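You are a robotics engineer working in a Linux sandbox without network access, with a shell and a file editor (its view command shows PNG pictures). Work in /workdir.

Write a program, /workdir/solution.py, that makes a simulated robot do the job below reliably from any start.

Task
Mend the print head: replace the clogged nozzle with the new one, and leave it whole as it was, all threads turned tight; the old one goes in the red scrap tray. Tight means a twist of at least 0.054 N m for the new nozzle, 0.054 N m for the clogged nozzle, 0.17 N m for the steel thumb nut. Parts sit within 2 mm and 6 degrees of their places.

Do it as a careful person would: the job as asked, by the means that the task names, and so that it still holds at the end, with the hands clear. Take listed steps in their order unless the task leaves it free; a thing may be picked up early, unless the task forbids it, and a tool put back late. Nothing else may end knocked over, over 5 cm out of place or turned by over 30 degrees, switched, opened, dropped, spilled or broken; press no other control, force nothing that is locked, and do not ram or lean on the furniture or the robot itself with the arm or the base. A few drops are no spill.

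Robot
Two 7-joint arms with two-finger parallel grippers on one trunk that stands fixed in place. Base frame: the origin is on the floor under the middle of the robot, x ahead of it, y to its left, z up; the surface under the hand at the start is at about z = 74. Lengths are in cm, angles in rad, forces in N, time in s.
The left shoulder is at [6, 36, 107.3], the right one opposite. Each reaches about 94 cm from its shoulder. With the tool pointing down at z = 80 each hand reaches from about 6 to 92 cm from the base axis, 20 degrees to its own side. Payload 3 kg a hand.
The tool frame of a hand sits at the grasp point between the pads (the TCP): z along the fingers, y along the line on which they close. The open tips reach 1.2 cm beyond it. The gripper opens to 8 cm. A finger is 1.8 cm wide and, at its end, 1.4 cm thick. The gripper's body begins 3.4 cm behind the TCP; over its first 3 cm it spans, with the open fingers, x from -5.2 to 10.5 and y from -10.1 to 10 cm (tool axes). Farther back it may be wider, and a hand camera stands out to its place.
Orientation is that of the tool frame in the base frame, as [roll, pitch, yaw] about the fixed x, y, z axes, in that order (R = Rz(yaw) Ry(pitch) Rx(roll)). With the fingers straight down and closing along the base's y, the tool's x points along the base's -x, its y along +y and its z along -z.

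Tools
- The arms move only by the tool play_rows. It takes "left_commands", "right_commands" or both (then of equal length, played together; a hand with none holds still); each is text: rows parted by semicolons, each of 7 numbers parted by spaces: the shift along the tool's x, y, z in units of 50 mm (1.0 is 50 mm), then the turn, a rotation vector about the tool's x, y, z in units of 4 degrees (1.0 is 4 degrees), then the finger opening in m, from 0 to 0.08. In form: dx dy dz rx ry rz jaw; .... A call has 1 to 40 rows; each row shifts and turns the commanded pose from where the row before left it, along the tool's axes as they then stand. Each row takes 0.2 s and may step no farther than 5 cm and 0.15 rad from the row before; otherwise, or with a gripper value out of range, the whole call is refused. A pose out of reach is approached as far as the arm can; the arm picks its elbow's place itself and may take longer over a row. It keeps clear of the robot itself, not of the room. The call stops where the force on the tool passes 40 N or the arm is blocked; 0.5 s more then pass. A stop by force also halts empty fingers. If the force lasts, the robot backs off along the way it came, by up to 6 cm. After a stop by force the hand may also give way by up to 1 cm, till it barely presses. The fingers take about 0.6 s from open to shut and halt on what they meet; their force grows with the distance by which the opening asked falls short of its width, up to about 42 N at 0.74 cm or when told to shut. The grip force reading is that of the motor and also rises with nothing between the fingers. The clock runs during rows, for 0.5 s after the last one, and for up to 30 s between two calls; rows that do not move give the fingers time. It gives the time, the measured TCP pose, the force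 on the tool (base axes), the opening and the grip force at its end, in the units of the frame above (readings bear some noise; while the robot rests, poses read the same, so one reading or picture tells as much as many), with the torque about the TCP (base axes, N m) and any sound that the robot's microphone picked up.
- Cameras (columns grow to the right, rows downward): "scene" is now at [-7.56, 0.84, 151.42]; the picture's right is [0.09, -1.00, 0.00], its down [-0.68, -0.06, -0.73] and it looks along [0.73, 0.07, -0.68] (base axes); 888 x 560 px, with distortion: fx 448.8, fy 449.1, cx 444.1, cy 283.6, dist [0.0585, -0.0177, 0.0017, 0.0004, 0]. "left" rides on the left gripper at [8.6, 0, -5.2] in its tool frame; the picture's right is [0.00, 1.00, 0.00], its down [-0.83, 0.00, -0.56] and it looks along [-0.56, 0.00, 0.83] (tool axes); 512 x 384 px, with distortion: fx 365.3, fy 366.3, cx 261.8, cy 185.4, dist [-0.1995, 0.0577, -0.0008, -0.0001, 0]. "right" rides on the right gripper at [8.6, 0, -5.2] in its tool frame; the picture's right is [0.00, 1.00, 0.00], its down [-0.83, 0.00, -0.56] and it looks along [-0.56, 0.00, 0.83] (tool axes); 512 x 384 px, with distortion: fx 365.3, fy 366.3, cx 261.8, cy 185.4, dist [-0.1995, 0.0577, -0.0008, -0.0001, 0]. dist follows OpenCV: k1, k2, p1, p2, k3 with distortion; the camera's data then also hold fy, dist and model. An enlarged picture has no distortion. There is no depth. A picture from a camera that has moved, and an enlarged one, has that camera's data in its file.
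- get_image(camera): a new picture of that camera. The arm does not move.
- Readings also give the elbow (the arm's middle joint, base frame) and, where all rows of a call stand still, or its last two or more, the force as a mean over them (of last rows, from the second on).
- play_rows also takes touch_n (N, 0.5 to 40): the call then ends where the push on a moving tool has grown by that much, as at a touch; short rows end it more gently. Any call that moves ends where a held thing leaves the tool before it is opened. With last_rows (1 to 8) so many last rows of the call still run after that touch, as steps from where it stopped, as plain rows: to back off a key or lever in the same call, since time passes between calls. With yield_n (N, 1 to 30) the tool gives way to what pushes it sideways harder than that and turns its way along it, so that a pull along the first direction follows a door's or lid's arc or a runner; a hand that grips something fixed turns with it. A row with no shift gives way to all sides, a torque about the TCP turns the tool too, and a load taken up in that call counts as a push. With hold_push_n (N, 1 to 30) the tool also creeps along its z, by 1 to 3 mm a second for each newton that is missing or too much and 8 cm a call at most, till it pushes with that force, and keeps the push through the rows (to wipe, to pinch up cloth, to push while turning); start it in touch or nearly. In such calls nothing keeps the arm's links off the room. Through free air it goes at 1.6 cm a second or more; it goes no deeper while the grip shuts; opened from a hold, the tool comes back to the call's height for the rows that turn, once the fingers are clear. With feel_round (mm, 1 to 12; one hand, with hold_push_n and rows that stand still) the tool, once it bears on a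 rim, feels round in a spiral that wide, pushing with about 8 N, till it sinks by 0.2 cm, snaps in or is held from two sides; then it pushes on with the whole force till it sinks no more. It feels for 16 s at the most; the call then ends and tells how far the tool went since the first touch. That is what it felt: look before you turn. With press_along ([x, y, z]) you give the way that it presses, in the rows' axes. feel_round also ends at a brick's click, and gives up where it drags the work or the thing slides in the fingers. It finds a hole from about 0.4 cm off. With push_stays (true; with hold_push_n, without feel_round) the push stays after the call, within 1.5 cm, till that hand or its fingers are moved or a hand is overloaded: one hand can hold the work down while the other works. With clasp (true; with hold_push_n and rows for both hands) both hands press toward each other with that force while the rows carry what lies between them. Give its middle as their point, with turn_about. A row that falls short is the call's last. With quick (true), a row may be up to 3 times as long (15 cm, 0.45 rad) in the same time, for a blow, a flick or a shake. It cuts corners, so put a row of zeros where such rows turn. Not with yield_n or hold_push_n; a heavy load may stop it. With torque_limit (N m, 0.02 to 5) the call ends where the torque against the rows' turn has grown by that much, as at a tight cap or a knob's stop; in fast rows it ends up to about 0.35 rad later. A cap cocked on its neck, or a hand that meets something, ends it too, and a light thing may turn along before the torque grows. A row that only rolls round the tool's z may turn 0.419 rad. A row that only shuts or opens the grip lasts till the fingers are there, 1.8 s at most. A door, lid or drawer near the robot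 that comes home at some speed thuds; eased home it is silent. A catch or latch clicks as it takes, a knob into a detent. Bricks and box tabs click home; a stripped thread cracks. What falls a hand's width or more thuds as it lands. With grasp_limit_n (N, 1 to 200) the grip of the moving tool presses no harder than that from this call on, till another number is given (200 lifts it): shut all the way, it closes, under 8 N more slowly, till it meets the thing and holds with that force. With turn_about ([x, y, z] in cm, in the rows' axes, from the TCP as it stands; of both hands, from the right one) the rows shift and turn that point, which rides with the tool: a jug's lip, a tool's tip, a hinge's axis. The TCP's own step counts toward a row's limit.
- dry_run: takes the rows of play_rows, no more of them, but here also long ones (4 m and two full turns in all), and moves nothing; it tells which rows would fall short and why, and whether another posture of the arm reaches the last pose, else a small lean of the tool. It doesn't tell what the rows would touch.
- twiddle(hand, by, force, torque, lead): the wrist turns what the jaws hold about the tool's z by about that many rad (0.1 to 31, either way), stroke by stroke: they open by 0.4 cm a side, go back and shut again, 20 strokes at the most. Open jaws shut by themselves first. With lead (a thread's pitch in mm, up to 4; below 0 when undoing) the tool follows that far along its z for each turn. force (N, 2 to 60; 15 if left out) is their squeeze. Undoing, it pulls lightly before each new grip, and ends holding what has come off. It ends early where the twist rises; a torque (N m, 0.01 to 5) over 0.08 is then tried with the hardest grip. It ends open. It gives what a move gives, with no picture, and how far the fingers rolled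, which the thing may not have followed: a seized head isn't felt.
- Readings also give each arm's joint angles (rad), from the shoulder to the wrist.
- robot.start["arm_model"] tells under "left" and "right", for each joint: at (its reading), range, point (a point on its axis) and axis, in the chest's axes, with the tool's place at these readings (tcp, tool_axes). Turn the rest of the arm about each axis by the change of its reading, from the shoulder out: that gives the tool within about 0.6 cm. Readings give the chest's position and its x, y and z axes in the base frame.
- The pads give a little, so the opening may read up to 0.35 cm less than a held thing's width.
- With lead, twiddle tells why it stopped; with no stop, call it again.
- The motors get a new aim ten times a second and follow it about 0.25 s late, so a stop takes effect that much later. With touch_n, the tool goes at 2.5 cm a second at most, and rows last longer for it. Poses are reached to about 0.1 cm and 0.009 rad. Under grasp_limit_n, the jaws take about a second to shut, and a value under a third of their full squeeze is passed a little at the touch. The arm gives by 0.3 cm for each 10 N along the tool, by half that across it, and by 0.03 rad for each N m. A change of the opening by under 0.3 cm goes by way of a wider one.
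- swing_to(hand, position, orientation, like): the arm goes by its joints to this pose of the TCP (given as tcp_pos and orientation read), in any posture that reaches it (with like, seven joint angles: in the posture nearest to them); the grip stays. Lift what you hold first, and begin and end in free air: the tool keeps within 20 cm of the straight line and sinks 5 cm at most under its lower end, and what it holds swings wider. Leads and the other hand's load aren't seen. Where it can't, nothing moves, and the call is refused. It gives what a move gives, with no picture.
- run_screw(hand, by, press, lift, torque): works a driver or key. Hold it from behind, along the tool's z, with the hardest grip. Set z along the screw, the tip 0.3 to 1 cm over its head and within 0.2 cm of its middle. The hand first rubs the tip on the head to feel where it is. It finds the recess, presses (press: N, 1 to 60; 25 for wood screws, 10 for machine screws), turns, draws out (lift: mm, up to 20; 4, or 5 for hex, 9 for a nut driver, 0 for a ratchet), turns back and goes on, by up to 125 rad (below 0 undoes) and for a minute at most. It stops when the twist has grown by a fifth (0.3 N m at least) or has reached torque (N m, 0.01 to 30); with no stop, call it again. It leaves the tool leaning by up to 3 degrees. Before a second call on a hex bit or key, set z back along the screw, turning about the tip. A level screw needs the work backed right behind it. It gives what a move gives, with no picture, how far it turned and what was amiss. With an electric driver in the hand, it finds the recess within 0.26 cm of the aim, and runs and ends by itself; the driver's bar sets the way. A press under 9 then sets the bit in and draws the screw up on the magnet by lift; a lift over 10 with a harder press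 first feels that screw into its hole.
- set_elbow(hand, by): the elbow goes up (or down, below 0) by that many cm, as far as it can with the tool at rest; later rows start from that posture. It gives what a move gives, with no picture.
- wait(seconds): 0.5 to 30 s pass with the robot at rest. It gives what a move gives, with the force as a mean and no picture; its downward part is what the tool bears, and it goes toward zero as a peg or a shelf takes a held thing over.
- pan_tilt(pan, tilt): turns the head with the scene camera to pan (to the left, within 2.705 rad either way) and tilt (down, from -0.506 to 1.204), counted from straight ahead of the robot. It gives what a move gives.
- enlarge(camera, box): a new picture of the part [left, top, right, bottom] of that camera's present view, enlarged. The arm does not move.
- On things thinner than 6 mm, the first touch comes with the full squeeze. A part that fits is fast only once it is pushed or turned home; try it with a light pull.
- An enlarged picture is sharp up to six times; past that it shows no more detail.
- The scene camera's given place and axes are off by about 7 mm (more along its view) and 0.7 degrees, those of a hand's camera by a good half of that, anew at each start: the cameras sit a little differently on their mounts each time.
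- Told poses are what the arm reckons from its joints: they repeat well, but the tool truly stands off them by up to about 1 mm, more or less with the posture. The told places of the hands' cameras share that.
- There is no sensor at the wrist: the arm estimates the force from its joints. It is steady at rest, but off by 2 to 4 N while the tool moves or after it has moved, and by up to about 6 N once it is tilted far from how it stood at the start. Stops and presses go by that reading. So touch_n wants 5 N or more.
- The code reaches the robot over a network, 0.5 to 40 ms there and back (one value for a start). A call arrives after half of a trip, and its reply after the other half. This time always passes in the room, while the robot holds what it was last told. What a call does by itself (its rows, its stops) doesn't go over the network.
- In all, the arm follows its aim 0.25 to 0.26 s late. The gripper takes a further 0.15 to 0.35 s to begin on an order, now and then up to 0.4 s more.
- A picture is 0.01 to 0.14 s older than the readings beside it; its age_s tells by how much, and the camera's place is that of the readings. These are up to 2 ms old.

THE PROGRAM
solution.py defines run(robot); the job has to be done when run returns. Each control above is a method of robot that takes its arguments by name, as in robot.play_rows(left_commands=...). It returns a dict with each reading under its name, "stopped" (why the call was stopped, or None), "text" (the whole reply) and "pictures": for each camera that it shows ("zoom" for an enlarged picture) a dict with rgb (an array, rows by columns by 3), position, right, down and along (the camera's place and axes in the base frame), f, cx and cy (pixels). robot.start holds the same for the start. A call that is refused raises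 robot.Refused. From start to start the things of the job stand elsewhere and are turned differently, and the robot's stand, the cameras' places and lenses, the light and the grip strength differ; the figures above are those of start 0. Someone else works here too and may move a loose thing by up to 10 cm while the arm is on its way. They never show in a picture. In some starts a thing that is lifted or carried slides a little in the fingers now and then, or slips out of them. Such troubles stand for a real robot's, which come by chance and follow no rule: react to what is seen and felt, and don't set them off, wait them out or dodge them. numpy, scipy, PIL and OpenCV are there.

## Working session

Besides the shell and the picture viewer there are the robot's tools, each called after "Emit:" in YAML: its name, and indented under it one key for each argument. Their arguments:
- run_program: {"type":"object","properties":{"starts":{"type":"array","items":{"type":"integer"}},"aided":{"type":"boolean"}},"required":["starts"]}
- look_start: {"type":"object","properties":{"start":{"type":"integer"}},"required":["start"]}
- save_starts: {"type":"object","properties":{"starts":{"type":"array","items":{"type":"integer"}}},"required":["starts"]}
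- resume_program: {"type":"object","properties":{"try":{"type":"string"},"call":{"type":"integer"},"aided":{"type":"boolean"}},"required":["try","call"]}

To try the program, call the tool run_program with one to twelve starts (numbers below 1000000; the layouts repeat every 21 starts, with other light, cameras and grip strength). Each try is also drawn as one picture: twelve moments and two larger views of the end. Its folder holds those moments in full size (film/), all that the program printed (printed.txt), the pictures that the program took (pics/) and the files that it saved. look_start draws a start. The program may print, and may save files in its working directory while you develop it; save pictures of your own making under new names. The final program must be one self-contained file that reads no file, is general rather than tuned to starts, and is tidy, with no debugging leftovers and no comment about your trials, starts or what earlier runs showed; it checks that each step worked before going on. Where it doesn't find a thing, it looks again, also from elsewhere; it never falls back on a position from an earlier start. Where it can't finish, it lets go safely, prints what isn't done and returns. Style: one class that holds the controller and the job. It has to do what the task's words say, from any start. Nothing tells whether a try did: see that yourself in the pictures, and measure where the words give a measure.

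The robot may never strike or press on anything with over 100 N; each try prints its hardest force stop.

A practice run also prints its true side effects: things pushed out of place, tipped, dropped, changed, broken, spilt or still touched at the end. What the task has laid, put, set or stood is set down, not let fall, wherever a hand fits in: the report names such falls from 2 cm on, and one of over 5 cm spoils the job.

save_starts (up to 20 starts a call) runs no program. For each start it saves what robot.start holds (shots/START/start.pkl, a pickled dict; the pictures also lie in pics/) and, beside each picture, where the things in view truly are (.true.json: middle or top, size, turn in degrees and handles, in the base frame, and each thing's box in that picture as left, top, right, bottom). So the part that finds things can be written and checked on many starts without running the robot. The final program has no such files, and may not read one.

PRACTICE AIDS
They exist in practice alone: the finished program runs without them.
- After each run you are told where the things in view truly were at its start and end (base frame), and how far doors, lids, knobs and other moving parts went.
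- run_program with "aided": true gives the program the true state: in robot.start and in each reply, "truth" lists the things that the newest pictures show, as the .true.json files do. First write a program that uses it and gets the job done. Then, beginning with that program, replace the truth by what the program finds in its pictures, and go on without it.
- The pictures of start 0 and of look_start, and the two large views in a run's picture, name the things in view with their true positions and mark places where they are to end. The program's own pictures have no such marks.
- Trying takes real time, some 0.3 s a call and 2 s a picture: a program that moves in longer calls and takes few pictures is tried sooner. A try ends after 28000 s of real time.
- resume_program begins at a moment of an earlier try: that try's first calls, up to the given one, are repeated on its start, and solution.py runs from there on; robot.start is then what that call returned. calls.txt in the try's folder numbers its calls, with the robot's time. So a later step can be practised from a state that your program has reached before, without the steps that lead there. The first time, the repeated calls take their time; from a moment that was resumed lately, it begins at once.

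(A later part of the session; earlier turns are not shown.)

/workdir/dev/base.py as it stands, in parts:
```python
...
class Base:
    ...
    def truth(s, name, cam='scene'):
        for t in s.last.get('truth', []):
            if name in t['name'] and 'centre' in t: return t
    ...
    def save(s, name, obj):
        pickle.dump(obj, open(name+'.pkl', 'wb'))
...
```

View /workdir/tmp/m.png

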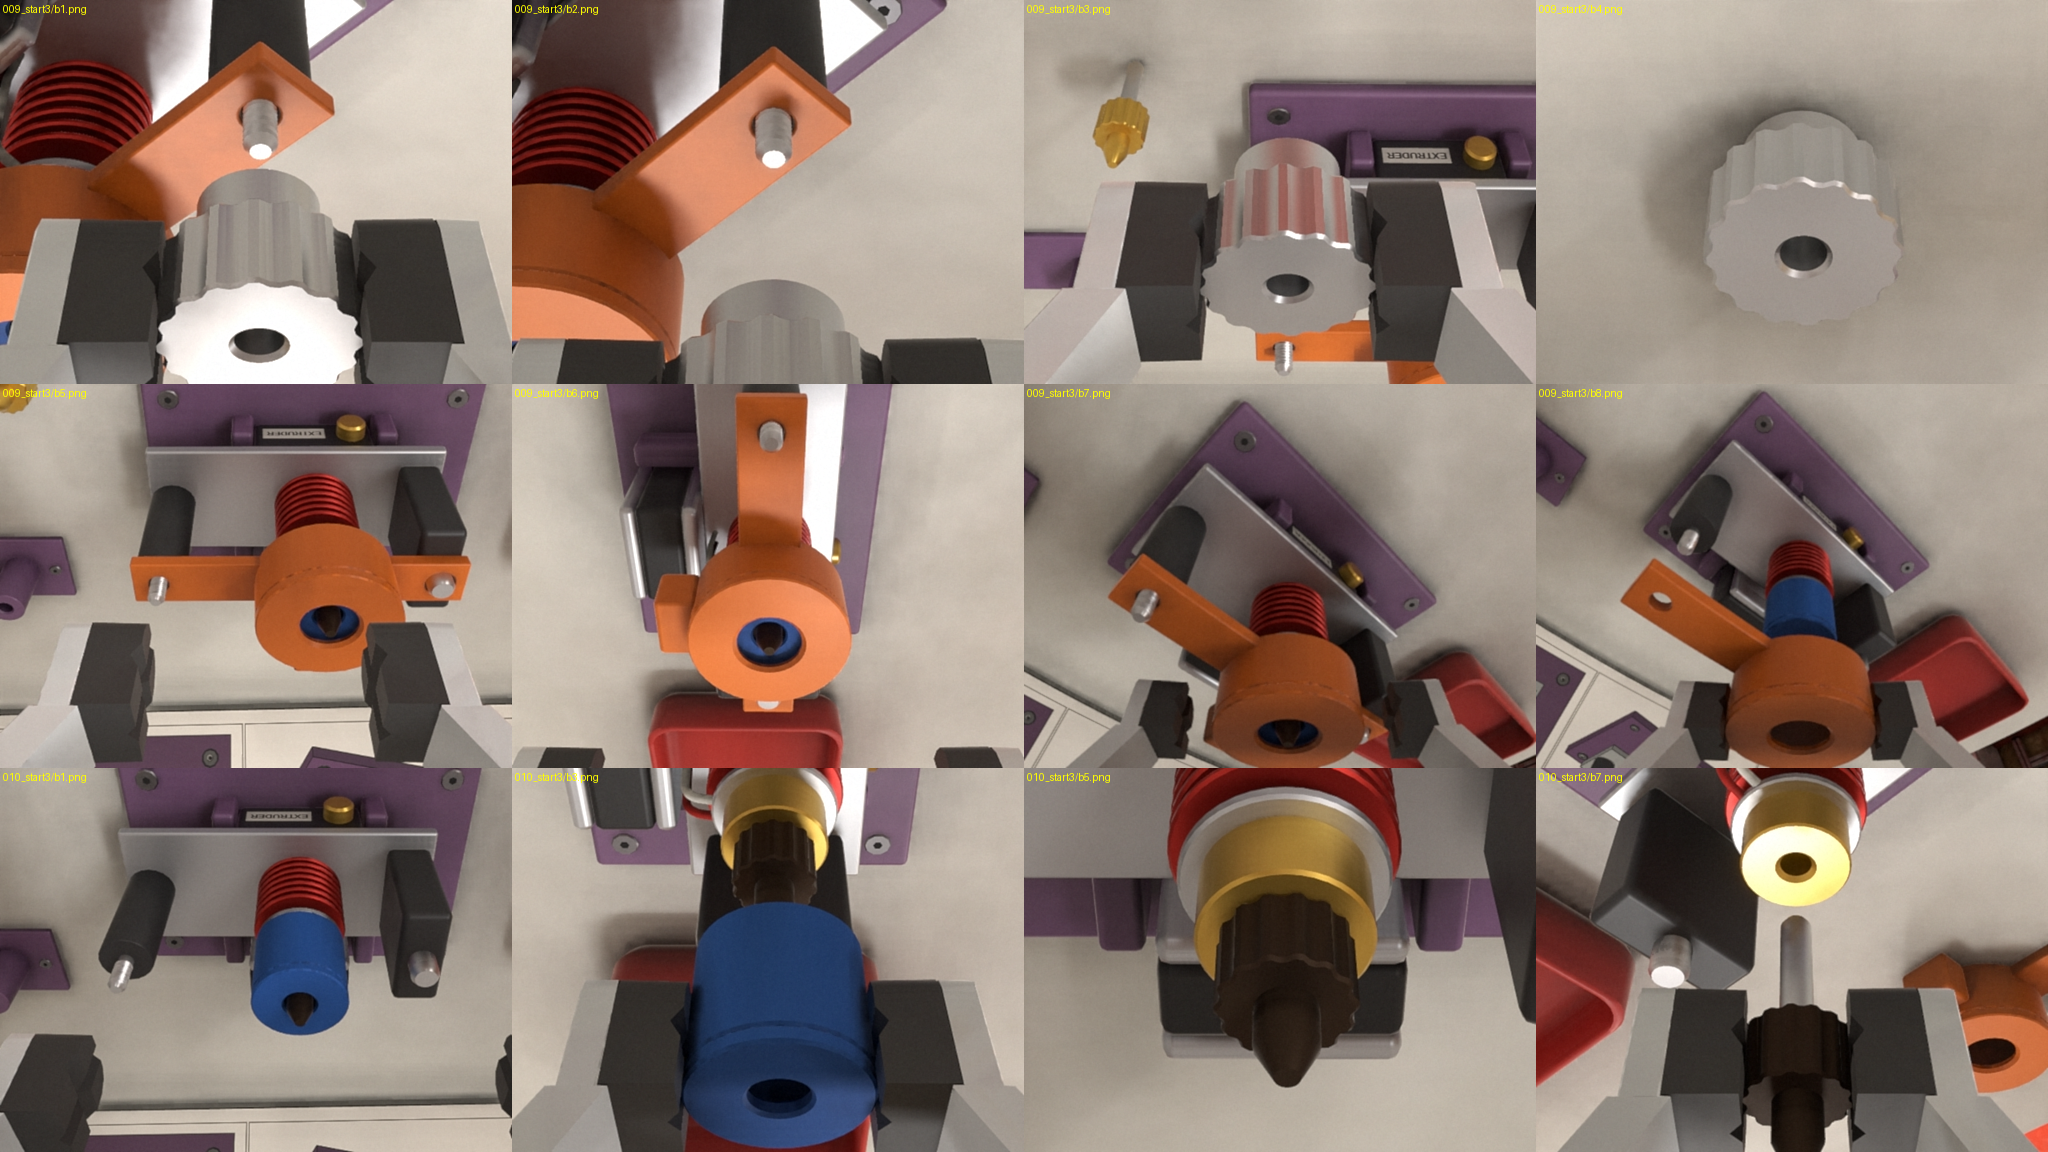

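```bash
mkdir -p /workdir/lab && cd /workdir && cat > lab/vis.py <<'E'
import numpy as np, cv2, pickle
from types import SimpleNamespace as NS
from scipy.spatial.transform import Rotation as Rot
from scipy.optimize import least_squares
V=lambda *a: np.array(a,float)
def rz(a): c,s=np.cos(a),np.sin(a); return np.array([[c,-s,0],[s,c,0],[0,0,1.]])
def expm(w): return cv2.Rodrigues(np.asarray(w,float))[0]
def cyl(r,z0,z1,x=0,y=0): return (x,y,0,0,r,z0,z1)
def box(x0,x1,y0,y1,z0,z1,r=0): return ((x0+x1)/2,(y0+y1)/2,(x1-x0)/2-r,(y1-y0)/2-r,r,z0,z1)
def sdf(solids,P):
    S=np.array(solids,float); P=P[...,None,:]
    q=np.abs(P[...,:2]-S[:,:2])-S[:,2:4]
    flat=np.linalg.norm(np.maximum(q,0),axis=-1)+np.minimum(q.max(-1),0)-S[:,4]
    up=np.maximum(S[:,5]-P[...,2],P[...,2]-S[:,6])
    return (np.hypot(np.maximum(flat,0),np.maximum(up,0))+np.minimum(np.maximum(flat,up),0)).min(-1)
def rim(s,step=0.12):
    x,y,hx,hy,r=s[:5]; P=[];T=[]
    for k,(sx,sy) in enumerate(((1,1),(-1,1),(-1,-1),(1,-1))):
        if r>0:
            n=max(4,int(r*1.57/step)); a=(k+(np.arange(n)+.5)/n)*np.pi/2
            P.append(np.c_[x+sx*hx+r*np.cos(a),y+sy*hy+r*np.sin(a)]);T.append(np.c_[-np.sin(a),np.cos(a)])
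        a=(k+1)*np.pi/2; t=V(-np.sin(a),np.cos(a)); L=2*(hx,hy)[k%2]
        n=int(L/step)
        if n:
            P.append(V(x+sx*hx+r*np.cos(a),y+sy*hy+r*np.sin(a))+np.outer((np.arange(n)+.5)/n*L,t));T.append(np.tile(t,(n,1)))
    return np.vstack(P),np.vstack(T)
def outline(solids,holes,eye,step=0.12):
    """edge points, tangents, index of the solid"""
    P=[];T=[];I=[]
    for i,s in enumerate(list(solids)+list(holes)):
        p,t=rim(s,step)
        for z in ((s[6],) if i>=len(solids) else s[5:7]):
            P.append(np.c_[p,np.full(len(p),z)]);T.append(np.c_[t,np.zeros(len(p))]);I+=[i]*len(p)
        if i<len(solids):
            d=p-eye[:2]; c=V(*s[:2])-eye[:2]
            side=np.arctan2(c[0]*d[:,1]-c[1]*d[:,0],d@c)
            zs=np.arange(s[5]+step/2,s[6],step)
            for k in (side.argmin(),side.argmax()):
                P.append(np.c_[np.tile(p[k],(len(zs),1)),zs]);T.append(np.tile([0,0,1.],(len(zs),1)));I+=[i]*len(zs)
    return np.vstack(P),np.vstack(T),np.array(I)
def hidden(solids,P,eye,reach=7):
    d=eye-P; d/=np.linalg.norm(d,axis=1)[:,None]
    t=np.r_[np.arange(.04,1,.08),np.arange(1,reach,.2)]
    return (sdf(solids,P[:,None]+d[:,None]*t[:,None])<-0.02).any(1)
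def view(pic):
    return NS(rgb=pic['rgb'],img=cv2.GaussianBlur(np.sqrt(pic['rgb'].astype(np.float32)),(0,0),1.0),p=V(*pic['position']),R=np.array([pic['right'],pic['down'],pic['along']],float).T,f=pic['f'],c=V(pic['cx'],pic['cy']))
def eye(v,fix): return v.p+v.R@fix[:3]
def project(v,fix,P):
    c=(P-eye(v,fix))@(v.R@expm(fix[3:]))
    return v.c+v.f*c[...,:2]/c[...,2:]
def ray(v,fix,uv):
    uv=np.asarray(uv,float); d=np.concatenate([(uv-v.c)/v.f,np.ones(uv.shape[:-1]+(1,))],-1)
    return d@(v.R@expm(fix[3:])).T
def hit(v,fix,uv,z):
    d=ray(v,fix,uv); e=eye(v,fix); return e+d*((z-e[2])/d[...,2:])
def match(v,fix,P,T,span):
    uv=project(v,fix,P); t=project(v,fix,P+0.01*T)-uv; t/=np.linalg.norm(t,axis=1)[:,None]+1e-9
    n=np.c_[-t[:,1],t[:,0]]; k=np.arange(-span-1,span+2)
    g=(uv[:,None]+n[:,None]*k[:,None]).astype(np.float32)
    H,W=v.img.shape[:2]
    inside=((g>0)&(g<[W-1,H-1])).all((1,2))
    prof=cv2.remap(v.img,g[...,0],g[...,1],cv2.INTER_LINEAR)
    G=np.linalg.norm(prof[:,2:]-prof[:,:-2],axis=-1); k=k[1:-1]
    peak=np.zeros(G.shape,bool); peak[:,1:-1]=(G[:,1:-1]>=G[:,2:])&(G[:,1:-1]>=G[:,:-2])
    S=peak*np.minimum(G,2.5)*np.exp(-.5*(k/(0.7*span))**2)
    j=np.clip(S.argmax(1),1,len(k)-2); i=np.arange(len(j))
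    a,b,c=G[i,j-1],G[i,j],G[i,j+1]
    off=k[j]+np.clip(.5*(a-c)/np.minimum(a-2*b+c,-1e-6),-.5,.5)
    w=inside*(S.max(1)>0)*np.clip((b-.15)/1.0,0,1)
    return uv+n*off[:,None],n,w
def draw(v,fix,P,im=None,col=(0,255,0),s=2):
    if im is None: im=cv2.resize(v.rgb[...,::-1],None,fx=s,fy=s,interpolation=cv2.INTER_CUBIC)
    for u in project(v,fix,P): 
        if np.abs(u).max()<5000: cv2.circle(im,tuple(np.round(((u+.5)*s-.5)*16).astype(int)),14,col,-1,cv2.LINE_AA,4)
    return im
def load(f): return pickle.load(open(f,'rb'))
E
cat > lab/cal0.py <<'E'
from vis import *
import sys,json
# dims
d0=dict(ring=2.1,hole=.9,ztop=82.2,armx=.8,y0=-5.85,y1=4.25,sx=3.0,sy=.9,sz=81.8,nutr=1.15,nuth=.28,pinr=.3,pinz=81.1,knurl=81.3)
def model(d):
    S=[cyl(d['ring'],80.2,82.2),box(-d['armx'],d['armx'],d['y0'],d['y1'],80.2,80.6),box(1.5,d['sx'],-d['sy'],d['sy'],80.2,d['sz']),cyl(d['nutr'],d['knurl'],82.5,0,-5),cyl(d['pinr'],80.6,d['pinz'],0,3.4)]
    H=[cyl(d['hole'],0,82.2),cyl(d['nuth'],0,82.5,0,-5)]
    return S,H
def setup(s):
    T=load(f'../runs/018_start{s}/truth.pkl'); nut=[t for t in T if 'nut' in t['name'] and 'centre' in t][0]
    psi=np.radians(nut['yaw']+90); C=V(*nut['centre'])+rz(psi)@V(0,5,0)
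    return [view(load(f'../runs/018_start{s}/v{i}.pkl')) for i in range(5)],V(C[0],C[1],psi)
def init(vs,x):
    # blue blob centres
    obs=[]
    for v in vs:
        r,g,b=v.rgb.astype(float).transpose(2,0,1); m=((b>1.4*r)&(b>1.15*g)&(b>40)).astype(np.uint8)
        m=cv2.morphologyEx(m,cv2.MORPH_CLOSE,np.ones((15,15)))
        u0=project(v,np.zeros(6),V(x[0],x[1],81.8))
        cs=[c[:,0] for c in cv2.findContours(m,cv2.RETR_EXTERNAL,cv2.CHAIN_APPROX_NONE)[0] if len(c)>40]
        c=min(cs,key=lambda c:np.linalg.norm(c.mean(0)-u0)); obs.append((c.max(0)+c.min(0))/2)
    def res(q): return np.r_[np.concatenate([project(v,q[:6],V(q[6],q[7],82.0))-o for v,o in zip(vs,obs)]),q[:3]/.4*2,q[3:6]/.007*2]
    q=least_squares(res,np.r_[np.zeros(6),x[:2]]).x
    return np.r_[q,x[2]]
def fit(vs,q,d,spans=(14,8,5,4)):
    S,H=model(d)
    for span in spans:
        M=[]
        for v in vs:
            R=rz(q[8]); o=V(q[6],q[7],0); e=(eye(v,q[:6])-o)@R
            P,T,I=outline(S,H,e); k=~hidden(S,P,e); P,T,I=P[k],T[k],I[k]
            M.append((v,P,I)+match(v,q[:6],P@R.T+o,T@R.T,span))
        def res(q):
            R=rz(q[8]); o=V(q[6],q[7],0)
            return np.concatenate([w*((project(v,q[:6],P@R.T+o)-u)*n).sum(1) for v,P,I,u,n,w in M]+[q[:3]/.4,q[3:6]/.007])
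        q=least_squares(res,q,loss='cauchy',f_scale=span/4,x_scale=[1,1,1,.05,.05,.05,1,1,.1]).x
    return q,M,res(q)
if __name__=='__main__':
  for s in map(int,sys.argv[1:]):
    vs,x=setup(s); q=init(vs,x); q,M,r=fit(vs,q,d0)
    print(s,q[:3].round(2),np.degrees(q[3:6]).round(2),(q[6:]-x).round(3),np.median(np.abs(r)).round(2))
  R=rz(q[8]); o=V(q[6],q[7],0)
  ims=[draw(v,q[:6],P@R.T+o) for v,P,*_ in M]
  cv2.imwrite('../tmp/m.png',np.vstack([np.hstack(ims[:2]),np.hstack(ims[3:5])]))
E
cd lab && time python3 cal0.py 0 1 2 5 7 12 14 17 19 10
```

```text
0 [-3.22  0.55  0.36] [  0.36  12.19 -17.57] [-0.974 -0.05   0.378] 0.61
1 [-0.2   0.   -0.68] [ 0.01 -0.29 -0.06] [-0.043 -0.043  0.001] 0.56
2 [ 0.15  0.26 -0.17] [ 0.67 -0.24 -0.11] [0.012 0.034 0.001] 0.67
5 [ 0.1   0.27 -1.14] [-0.48 -0.01  0.3 ] [ 0.081 -0.011 -0.009] 0.6
7 [ 0.08 -0.42 -0.41] [0.27 0.18 0.15] [0.082 0.018 0.001] 0.57
12 [-0.04 -0.58 -0.34] [ 0.14 -0.46  0.09] [ 0.049 -0.029 -0.003] 0.63
14 [-0.04  0.07 -0.94] [-0.18 -0.44 -0.17] [0.09  0.134 0.004] 0.58
17 [ 0.04  0.19 -0.11] [-0.16 -0.85  0.06] [-0.039  0.035 -0.009] 0.66
19 [ 0.11 -0.23 -0.38] [0.24 0.04 0.04] [ 0.001 -0.014 -0.001] 0.57
10 [ 0.18 -0.17 -0.12] [ 0.39 -0.09 -0.1 ] [0.154 0.084 0.   ] 0.52
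real	0m8.221s
user	0m12.009s
sys	0m0.813s
```

View /workdir/tmp/m.png

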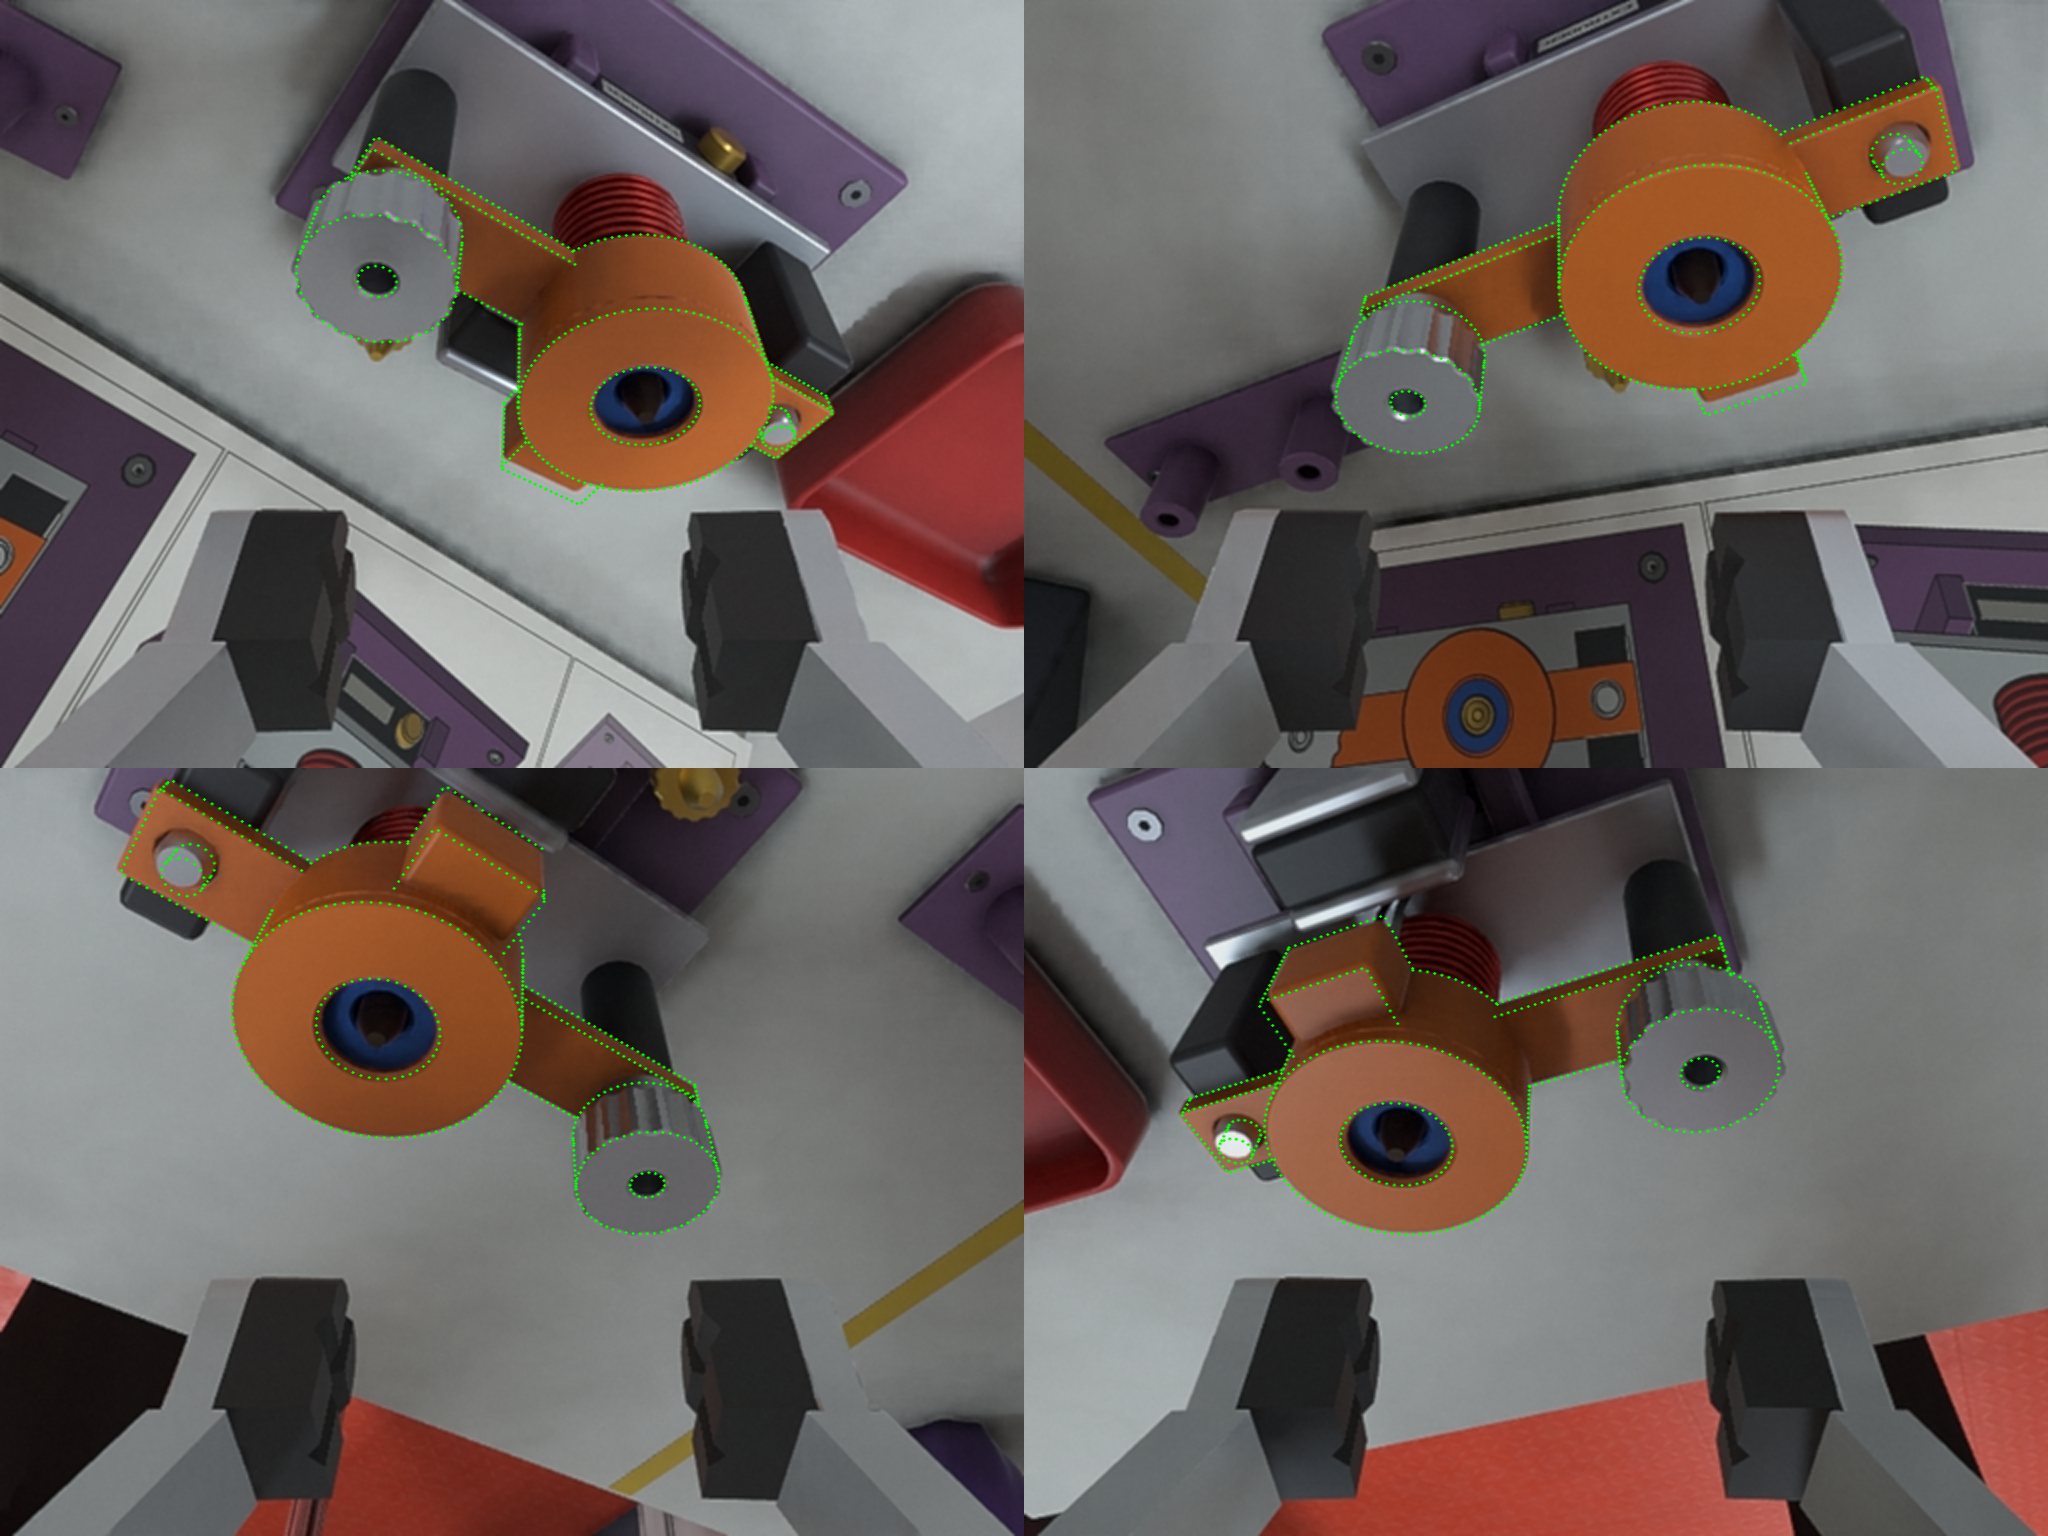

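```bash
cd /workdir/lab && cat > tri.py <<'E'
from cal0 import *
vs,x=setup(10); q=init(vs,x); q,M,r=fit(vs,q,d0)
R=rz(q[8]); o=V(q[6],q[7],0)
off={0:(0,0),1:(1024,0),3:(0,768),4:(1024,768)}
def uv(i,p): return (V(*p)-off[i])/2-.25
def at(i,p,z): return ((hit(vs[i],q[:6],uv(i,p),z)-o)@R).round(2)
def tri(*a):
    A=np.zeros((3,3));b=np.zeros(3)
    for i,p in a:
        d=ray(vs[i],q[:6],uv(i,p)); d/=np.linalg.norm(d); N=np.eye(3)-np.outer(d,d); A+=N; b+=N@eye(vs[i],q[:6])
    return ((np.linalg.solve(A,b)-o)@R).round(2)
print('base',at(0,(907,180),74.6),at(0,(277,203),74.6),at(1,(1324,35),74.6),at(4,(1090,798),74.6),tri((0,(277,203)),(3,(803,782))))
print('alu',tri((1,(1364,143)),(3,(707,938))),tri((0,(333,160)),(4,(1672,783))),at(4,(1206,943),77),at(0,(830,252),77))
for z in (77,77.5,78,78.5): print('motor',z,[at(4,p,z) for p in((1243,838),(1416,773),(1297,926),(1457,872))],at(0,(437,350),z))
print('post',at(0,(850,362),80.2),at(4,(1172,1058),80.2),at(3,(195,938),80.2),at(3,(122,898),80.2))
print('rack',at(1,(1105,440),74.4),at(1,(1168,520),76),at(1,(1308,470),76), tri((1,(1105,440)),(1,(1105,440)),(0,(70,178))))
v=vs[2]
cv2.imwrite('../tmp/m.png',np.hstack([cv2.resize(load(f'../runs/018_start{s}/{n}.pkl')['rgb'][...,::-1],(1024,768) ,interpolation=cv2.INTER_CUBIC) for s,n in((10,'v2'),(0,'v4'))]))
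E
python3 tri.py
```

```text
base [-3.95  5.96 74.6 ] [ 5.23 -6.18 74.6 ] [-3.99 -6.04 74.6 ] [ 5.39  6.   74.6 ] [ 5.42 -6.14 74.32]
alu [ 0.12 -8.64 70.7 ] [ 2.14 -5.84 76.64] [ 2.33  4.12 77.  ] [-2.22  4.17 77.  ]
motor 77 [array([ 4.08,  2.16, 77.  ]), array([ 4.09, -1.51, 77.  ]), array([ 2.03,  2.15, 77.  ]), array([ 2.  , -1.41, 77.  ])] [ 5.14 -1.43 77.  ]
motor 77.5 [array([ 4.21,  1.9 , 77.5 ]), array([ 4.22, -1.65, 77.5 ]), array([ 2.23,  1.89, 77.5 ]), array([ 2.2 , -1.55, 77.5 ])] [ 4.73 -1.63 77.5 ]
motor 78 [array([ 4.34,  1.64, 78.  ]), array([ 4.35, -1.79, 78.  ]), array([ 2.43,  1.64, 78.  ]), array([ 2.4 , -1.69, 78.  ])] [ 4.32 -1.83 78.  ]
motor 78.5 [array([ 4.48,  1.39, 78.5 ]), array([ 4.48, -1.92, 78.5 ]), array([ 2.63,  1.38, 78.5 ]), array([ 2.6 , -1.83, 78.5 ])] [ 3.91 -2.02 78.5 ]
post [-1.7   3.93 80.2 ] [ 1.71  3.97 80.2 ] [-1.5  2.9 80.2] [-1.47  4.13 80.2 ]
rack [  3.96 -19.26  74.4 ] [  6.35 -18.08  76.  ] [  6.29 -13.07  76.  ] [-1.83 -8.67 84.06]
```

View /workdir/tmp/m.png

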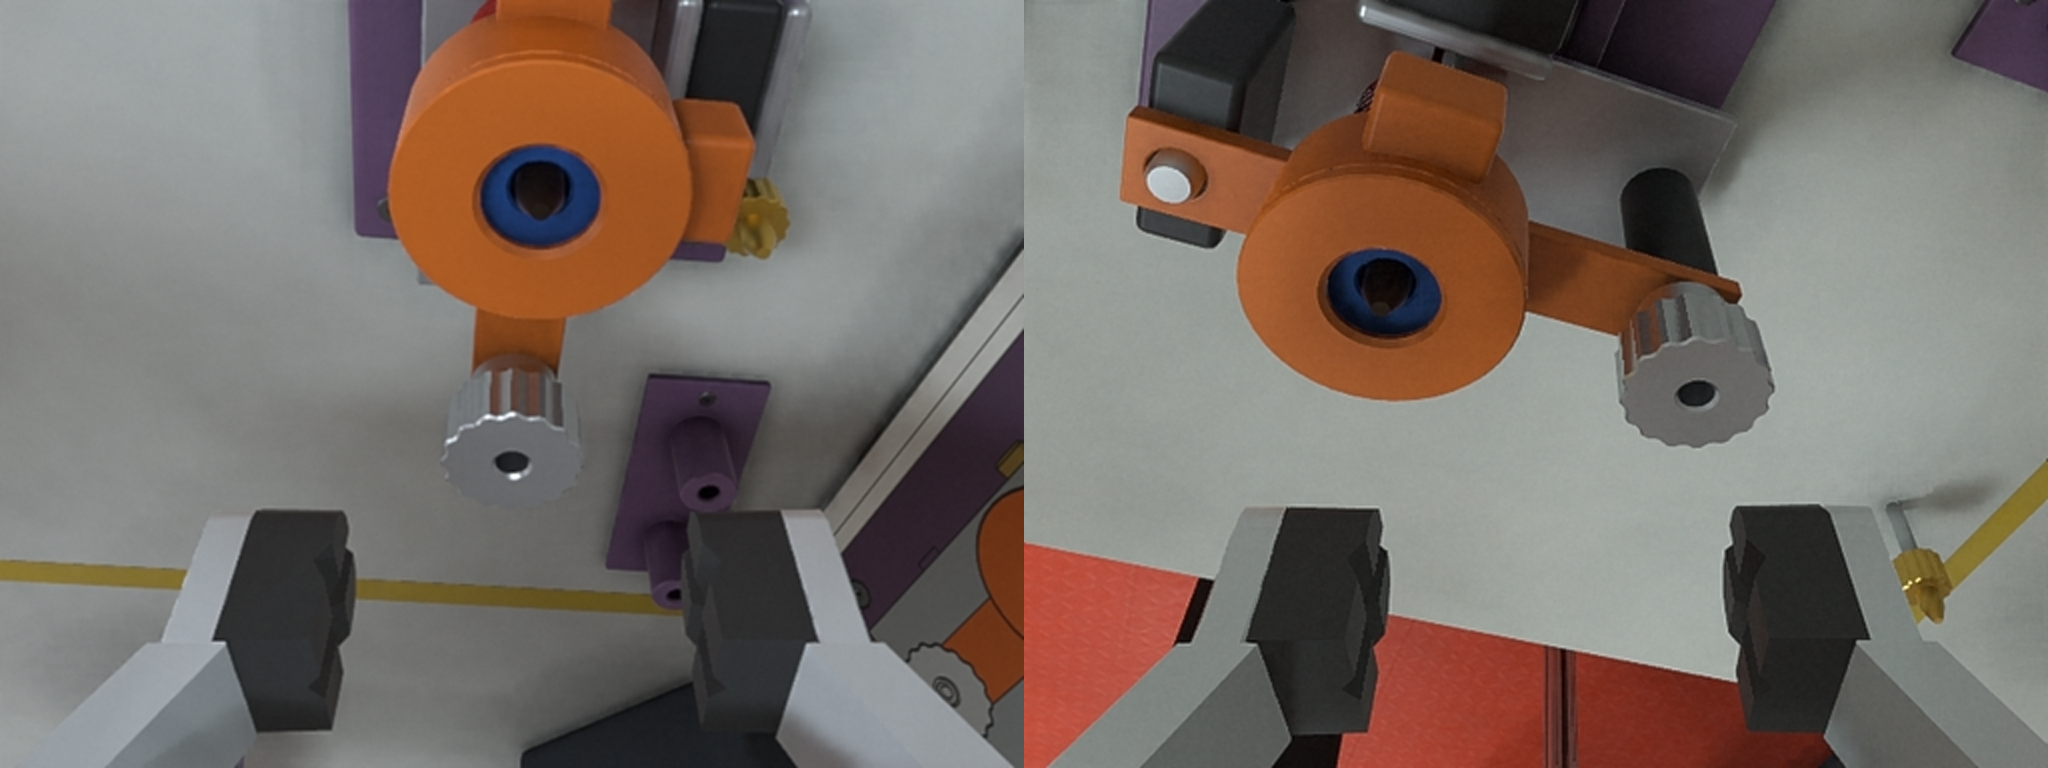

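```bash
cd /workdir && python3 - <<'E'
import pickle,numpy as np,glob
d=pickle.load(open('shots/0/start.pkl','rb'))
for h in('left','right'):
    m=d['arm_model'][h]; print(h,m if h=='right' else [j['range'] for j in m['joints']] if 'joints' in m else m.keys())
for s in (0,1,5,7,12):
    for i in (0,2,4):
        r=pickle.load(open(f'runs/018_start{s}/v{i}_r.pkl','rb'))
        for h in('left','right'):
            if r[h+'_tcp_pos'][2]<100: print(s,h,r[h+'_tcp_pos'],r[h+'_orientation'],r[h+'_joint angles'])
print([k for k in r]); print(r['text'][:1200])
E
grep -l dry_run runs/*/solution.py; grep -rh -i -m2 "short\|reach" runs/00[467]*/printed.txt | cut -c1-600 | head -8; tail -2 runs/018_start0/calls.txt | cut -c1-200; ls -l --time-style=full-iso runs/018_start0/{s0,f2}.png
```

```text
left dict_keys(['at', 'range', 'point', 'axis', 'slides', 'tcp', 'tool_axes'])
right {'at': [0.17645, 0.02426, 0.08029, 1.96576, -0.00192, 1.15157, 0.25639], 'range': [[-2.86234, 2.86234], [-1.72788, 1.72788], [-2.86234, 2.86234], [0.10472, 3.03687], [-2.86234, 2.86234], [-0.57596, 3.12414], [-3.64774, 2.07694]], 'point': [[6.0, -36.0, 0.0], [6.0, -36.0, 0.0], [6.76, -35.87, 31.59], [14.73, -33.77, 31.39], [51.9, -24.0, 23.3], [51.9, -24.0, 23.3], [60.41, -21.75, 12.6]], 'axis': [[0.0, 0.0, 1.0], [-0.1755, 0.9845, 0.0], [0.0239, 0.0043, 0.9997], [-0.2539, 0.9672, 0.002], [0.8833, 0.2327, -0.407], [-0.2546, 0.967, 0.0002], [0.0, 0.0003, -1.0]], 'slides': [False, False, False, False, False, False, False], 'tcp': [60.41, -21.75, 2.6], 'tool_axes': [[-1.0, -0.0011, 0.0], [-0.0011, 1.0, 0.0003], [0.0, 0.0003, -1.0]]}
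0 right [76.08, -1.43, 86.99] [-3.14, 0.0, 2.527] [0.431, 1.016, 0.047, 1.004, -0.045, 1.124, 1.089]
0 right [76.09, -1.51, 87.0] [-3.141, 0.002, -1.658] [0.258, 1.045, 0.356, 1.0, -0.337, 1.145, -0.897]
0 right [76.1, -1.48, 86.98] [3.138, 0.0, 0.351] [0.133, 1.11, 0.611, 0.984, -0.588, 1.199, -2.819]
1 left [75.95, 3.39, 87.03] [3.138, 0.004, -2.528] [0.4, 0.963, 0.059, 1.101, -0.059, 1.08, 1.075]
1 left [75.99, 3.4, 87.08] [3.14, 0.0, 1.655] [0.206, 1.0, 0.38, 1.093, -0.358, 1.108, -0.902]
1 left [75.96, 3.46, 87.0] [-3.14, -0.004, -0.354] [0.061, 1.072, 0.648, 1.084, -0.618, 1.162, -2.815]
5 right [61.89, -18.12, 87.01] [3.141, 0.004, 2.529] [0.154, 0.407, 0.159, 2.086, -0.108, 0.654, 0.997]
5 right [61.82, -18.05, 86.94] [-3.138, -0.003, -1.66] [-0.209, 0.464, 0.527, 2.077, -0.37, 0.688, -0.92]
5 right [61.87, -18.02, 87.01] [3.14, -0.002, 0.349] [-0.522, 0.604, 0.862, 2.049, -0.661, 0.784, -2.745]
7 left [76.04, 8.57, 86.99] [3.138, 0.002, -2.527] [0.349, 0.876, 0.035, 1.258, -0.037, 1.009, 1.005]
7 left [76.04, 8.57, 87.0] [3.138, -0.005, 1.658] [0.117, 0.915, 0.379, 1.251, -0.353, 1.038, -0.944]
7 left [76.06, 8.59, 86.92] [-3.141, -0.005, -0.351] [-0.065, 1.004, 0.672, 1.237, -0.63, 1.101, -2.84]
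12 right [68.96, -10.93, 87.0] [-3.14, 0.002, 2.527] [0.307, 0.634, 0.082, 1.691, -0.068, 0.82, 1.035]
12 right [68.91, -11.0, 86.98] [-3.141, -0.002, -1.656] [-0.007, 0.688, 0.449, 1.682, -0.374, 0.857, -0.887]
12 right [68.98, -10.93, 87.0] [3.138, 0.0, 0.351] [-0.271, 0.824, 0.789, 1.655, -0.693, 0.963, -2.721]
['stopped', 'text', 'time', 'left_tcp_pos', 'left_orientation', 'left_wrist_force', 'left_torque', 'left_gripper_width', 'left_grasp_force', 'left_joint angles', 'left_elbow', 'right_tcp_pos', 'right_orientation', 'right_wrist_force', 'right_torque', 'right_gripper_width', 'right_grasp_force', 'right_joint angles', 'right_elbow', "right joints allow a turn about the tool's z of", 'chest position', 'chest axes', 'head pan, tilt', 'truth', 'pictures']
time: 17.8
left_tcp_pos: [38.01, 40.03, 109.96]
left_orientation: [-3.141, 0.0, -3.142]
left_wrist_force: [-0.1, 0.7, 2.5]
left_torque: [-0.04, 0.0, -0.13]
left_gripper_width: 7.99
left_grasp_force: 0.0
left_joint angles: [0.099, -0.763, -0.194, 2.667, -0.141, 1.23, 0.007]
left_elbow: [-9.69, 39.19, 135.7]
right_tcp_pos: [68.98, -10.93, 87.0]
right_orientation: [3.138, 0.0, 0.351]
right_wrist_force: [-2.0, 0.5, -1.2]
right_torque: [-0.1, -0.22, -0.09]
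right_gripper_width: 4.0
right_grasp_force: 0.1
right_joint angles: [-0.271, 0.824, 0.789, 1.655, -0.693, 0.963, -2.721]
right_elbow: [33.71, -37.59, 124.5]
right joints allow a turn about the tool's z of: [5.585, -1.047]
chest position: [-0.0, 0.01, 107.3]
chest axes: [[1.0, 0.0, -0.0001], [0.0, 1.0, -0.0001], [0.0001, 0.0001, 1.0]]
head pan, tilt: [-0.042, 0.728]
runs/004_start0/solution.py
reach
right hand out of reach, approached as far as the arm can: row 1 (row 1: the arm is stretched; short by 1.1 cm and 0.0 rad)
27 29.4 s enlarge
28 31.2 s play_rows
-rw-r--r-- 1 agent agent 260472 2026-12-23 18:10:22.493190326 +0000 runs/018_start0/f2.png
-rw-r--r-- 1 agent agent 649928 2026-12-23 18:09:37.197192361 +0000 runs/018_start0/s0.png
```

```bash
cd /workdir/lab && cat > col.py <<'E'
from vis import *
def hsv(rgb):
    im=cv2.GaussianBlur(rgb.astype(np.float32),(0,0),1.0)
    f=im[::4,::4].reshape(-1,3); sat=1-f.min(1)/(f.max(1)+1e-3)
    g=f[(sat<.25)&(f.max(1)>60)&(f.max(1)<250)]
    wb=np.median(g,0)
    return cv2.cvtColor(im/wb.astype(np.float32),cv2.COLOR_RGB2HSV),wb
if __name__=='__main__':
  ims=[]
  for s in (0,1,2,5,7,10,12,14,17,19):
    p=load(f'../runs/018_start{s}/s1.pkl'); H,wb=hsv(p['rgb']); h,sa,v=H.transpose(2,0,1)
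    h=(h+180)%360-180
    hist=np.histogram(h[(sa>.5)&(v>.2)],np.arange(-10,62,3))[0]
    print(s,wb.round(),hist)
    if s in(2,5,10,14):
        out=np.zeros(h.shape+(3,),np.uint8); k=(sa>.4)&(h>-5)&(h<65)
        out=cv2.applyColorMap(np.clip((h+5)/70*255,0,255).astype(np.uint8),cv2.COLORMAP_JET)*k[...,None]
        ims.append(out)
  cv2.imwrite('../tmp/m.png',np.vstack([np.hstack(ims[:2]),np.hstack(ims[2:])]))
E
python3 col.py; cd ..; python3 - <<'E'
from PIL import Image
W=Image.new('RGB',(1800,300))
import os
for i,s in enumerate((2,5,10,14,7,19)):
    if os.path.exists(f'runs/018_start{s}/s3.png'): W.paste(Image.open(f'runs/018_start{s}/s3.png').crop((444-75,280-75,444+75,280+75)).resize((300,300),Image.LANCZOS),(i*300,0))
M=Image.open('tmp/m.png'); O=Image.new('RGB',(1800,M.height+300)); O.paste(M,(0,0)); O.paste(W,(0,M.height)); O.save('tmp/m.png')
E
```

```text
0 [144. 152. 150.] [    0     1   295  9069  1888 36970 31425   745   729  2500  2528  1652
   680    30    15    22    70   143    51  2673    44     0     0]
1 [149. 158. 161.] [    0     1   483  8437  1900 48343 16160   590   622  1851  2018   964
     4     1     2     8    25   151    86  2722   325     0     0]
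2 [159. 156. 145.] [    0     0    29  7854  2436 33999 61791   671   602  1605  2063  1042
   144    22     3    15    44   138  1578  1413     0     0     0]
5 [163. 167. 157.] [    6    10    48  6006  2991 94934 14302   492   522  1885   909   872
     1     2     5    18   114    34  1506   108     0     0     0]
7 [162. 163. 157.] [    0     0    82  5346   880 53180 60193   680   624  1505  1800  1641
   198    28     4    17    56    55   332  1818     0     0     0]
10 [153. 155. 155.] [    0     1   299  9618   891 70605 21024   681   661  2904  2230  1409
   193     4    23    31    76    38   366  2550     0     0     0]
12 [154. 155. 145.] [     3      5     36   4074   3701 104802  32933    489    489   1500
   1101    636      6      2      6     21    103     10    114   1391
      5      1      0]
14 [135. 132. 123.] [    0     0   221  5359  3874 59211 54932   564   506  1000  1942   759
   143   175    23     1    23    60    29  1673   550     0     0]
17 [151. 148. 141.] [    0     0   139  7654  4792 26709 48071   695   597  1369  2789  1229
     1     3     1    18    53    99    22  2639   805     0     0]
19 [148. 152. 145.] [    2    10    52  5763  6675 79752 31266   449   493  1468  1192   610
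   969  1574    27     9    72    43   488   994     8     3     3]
```

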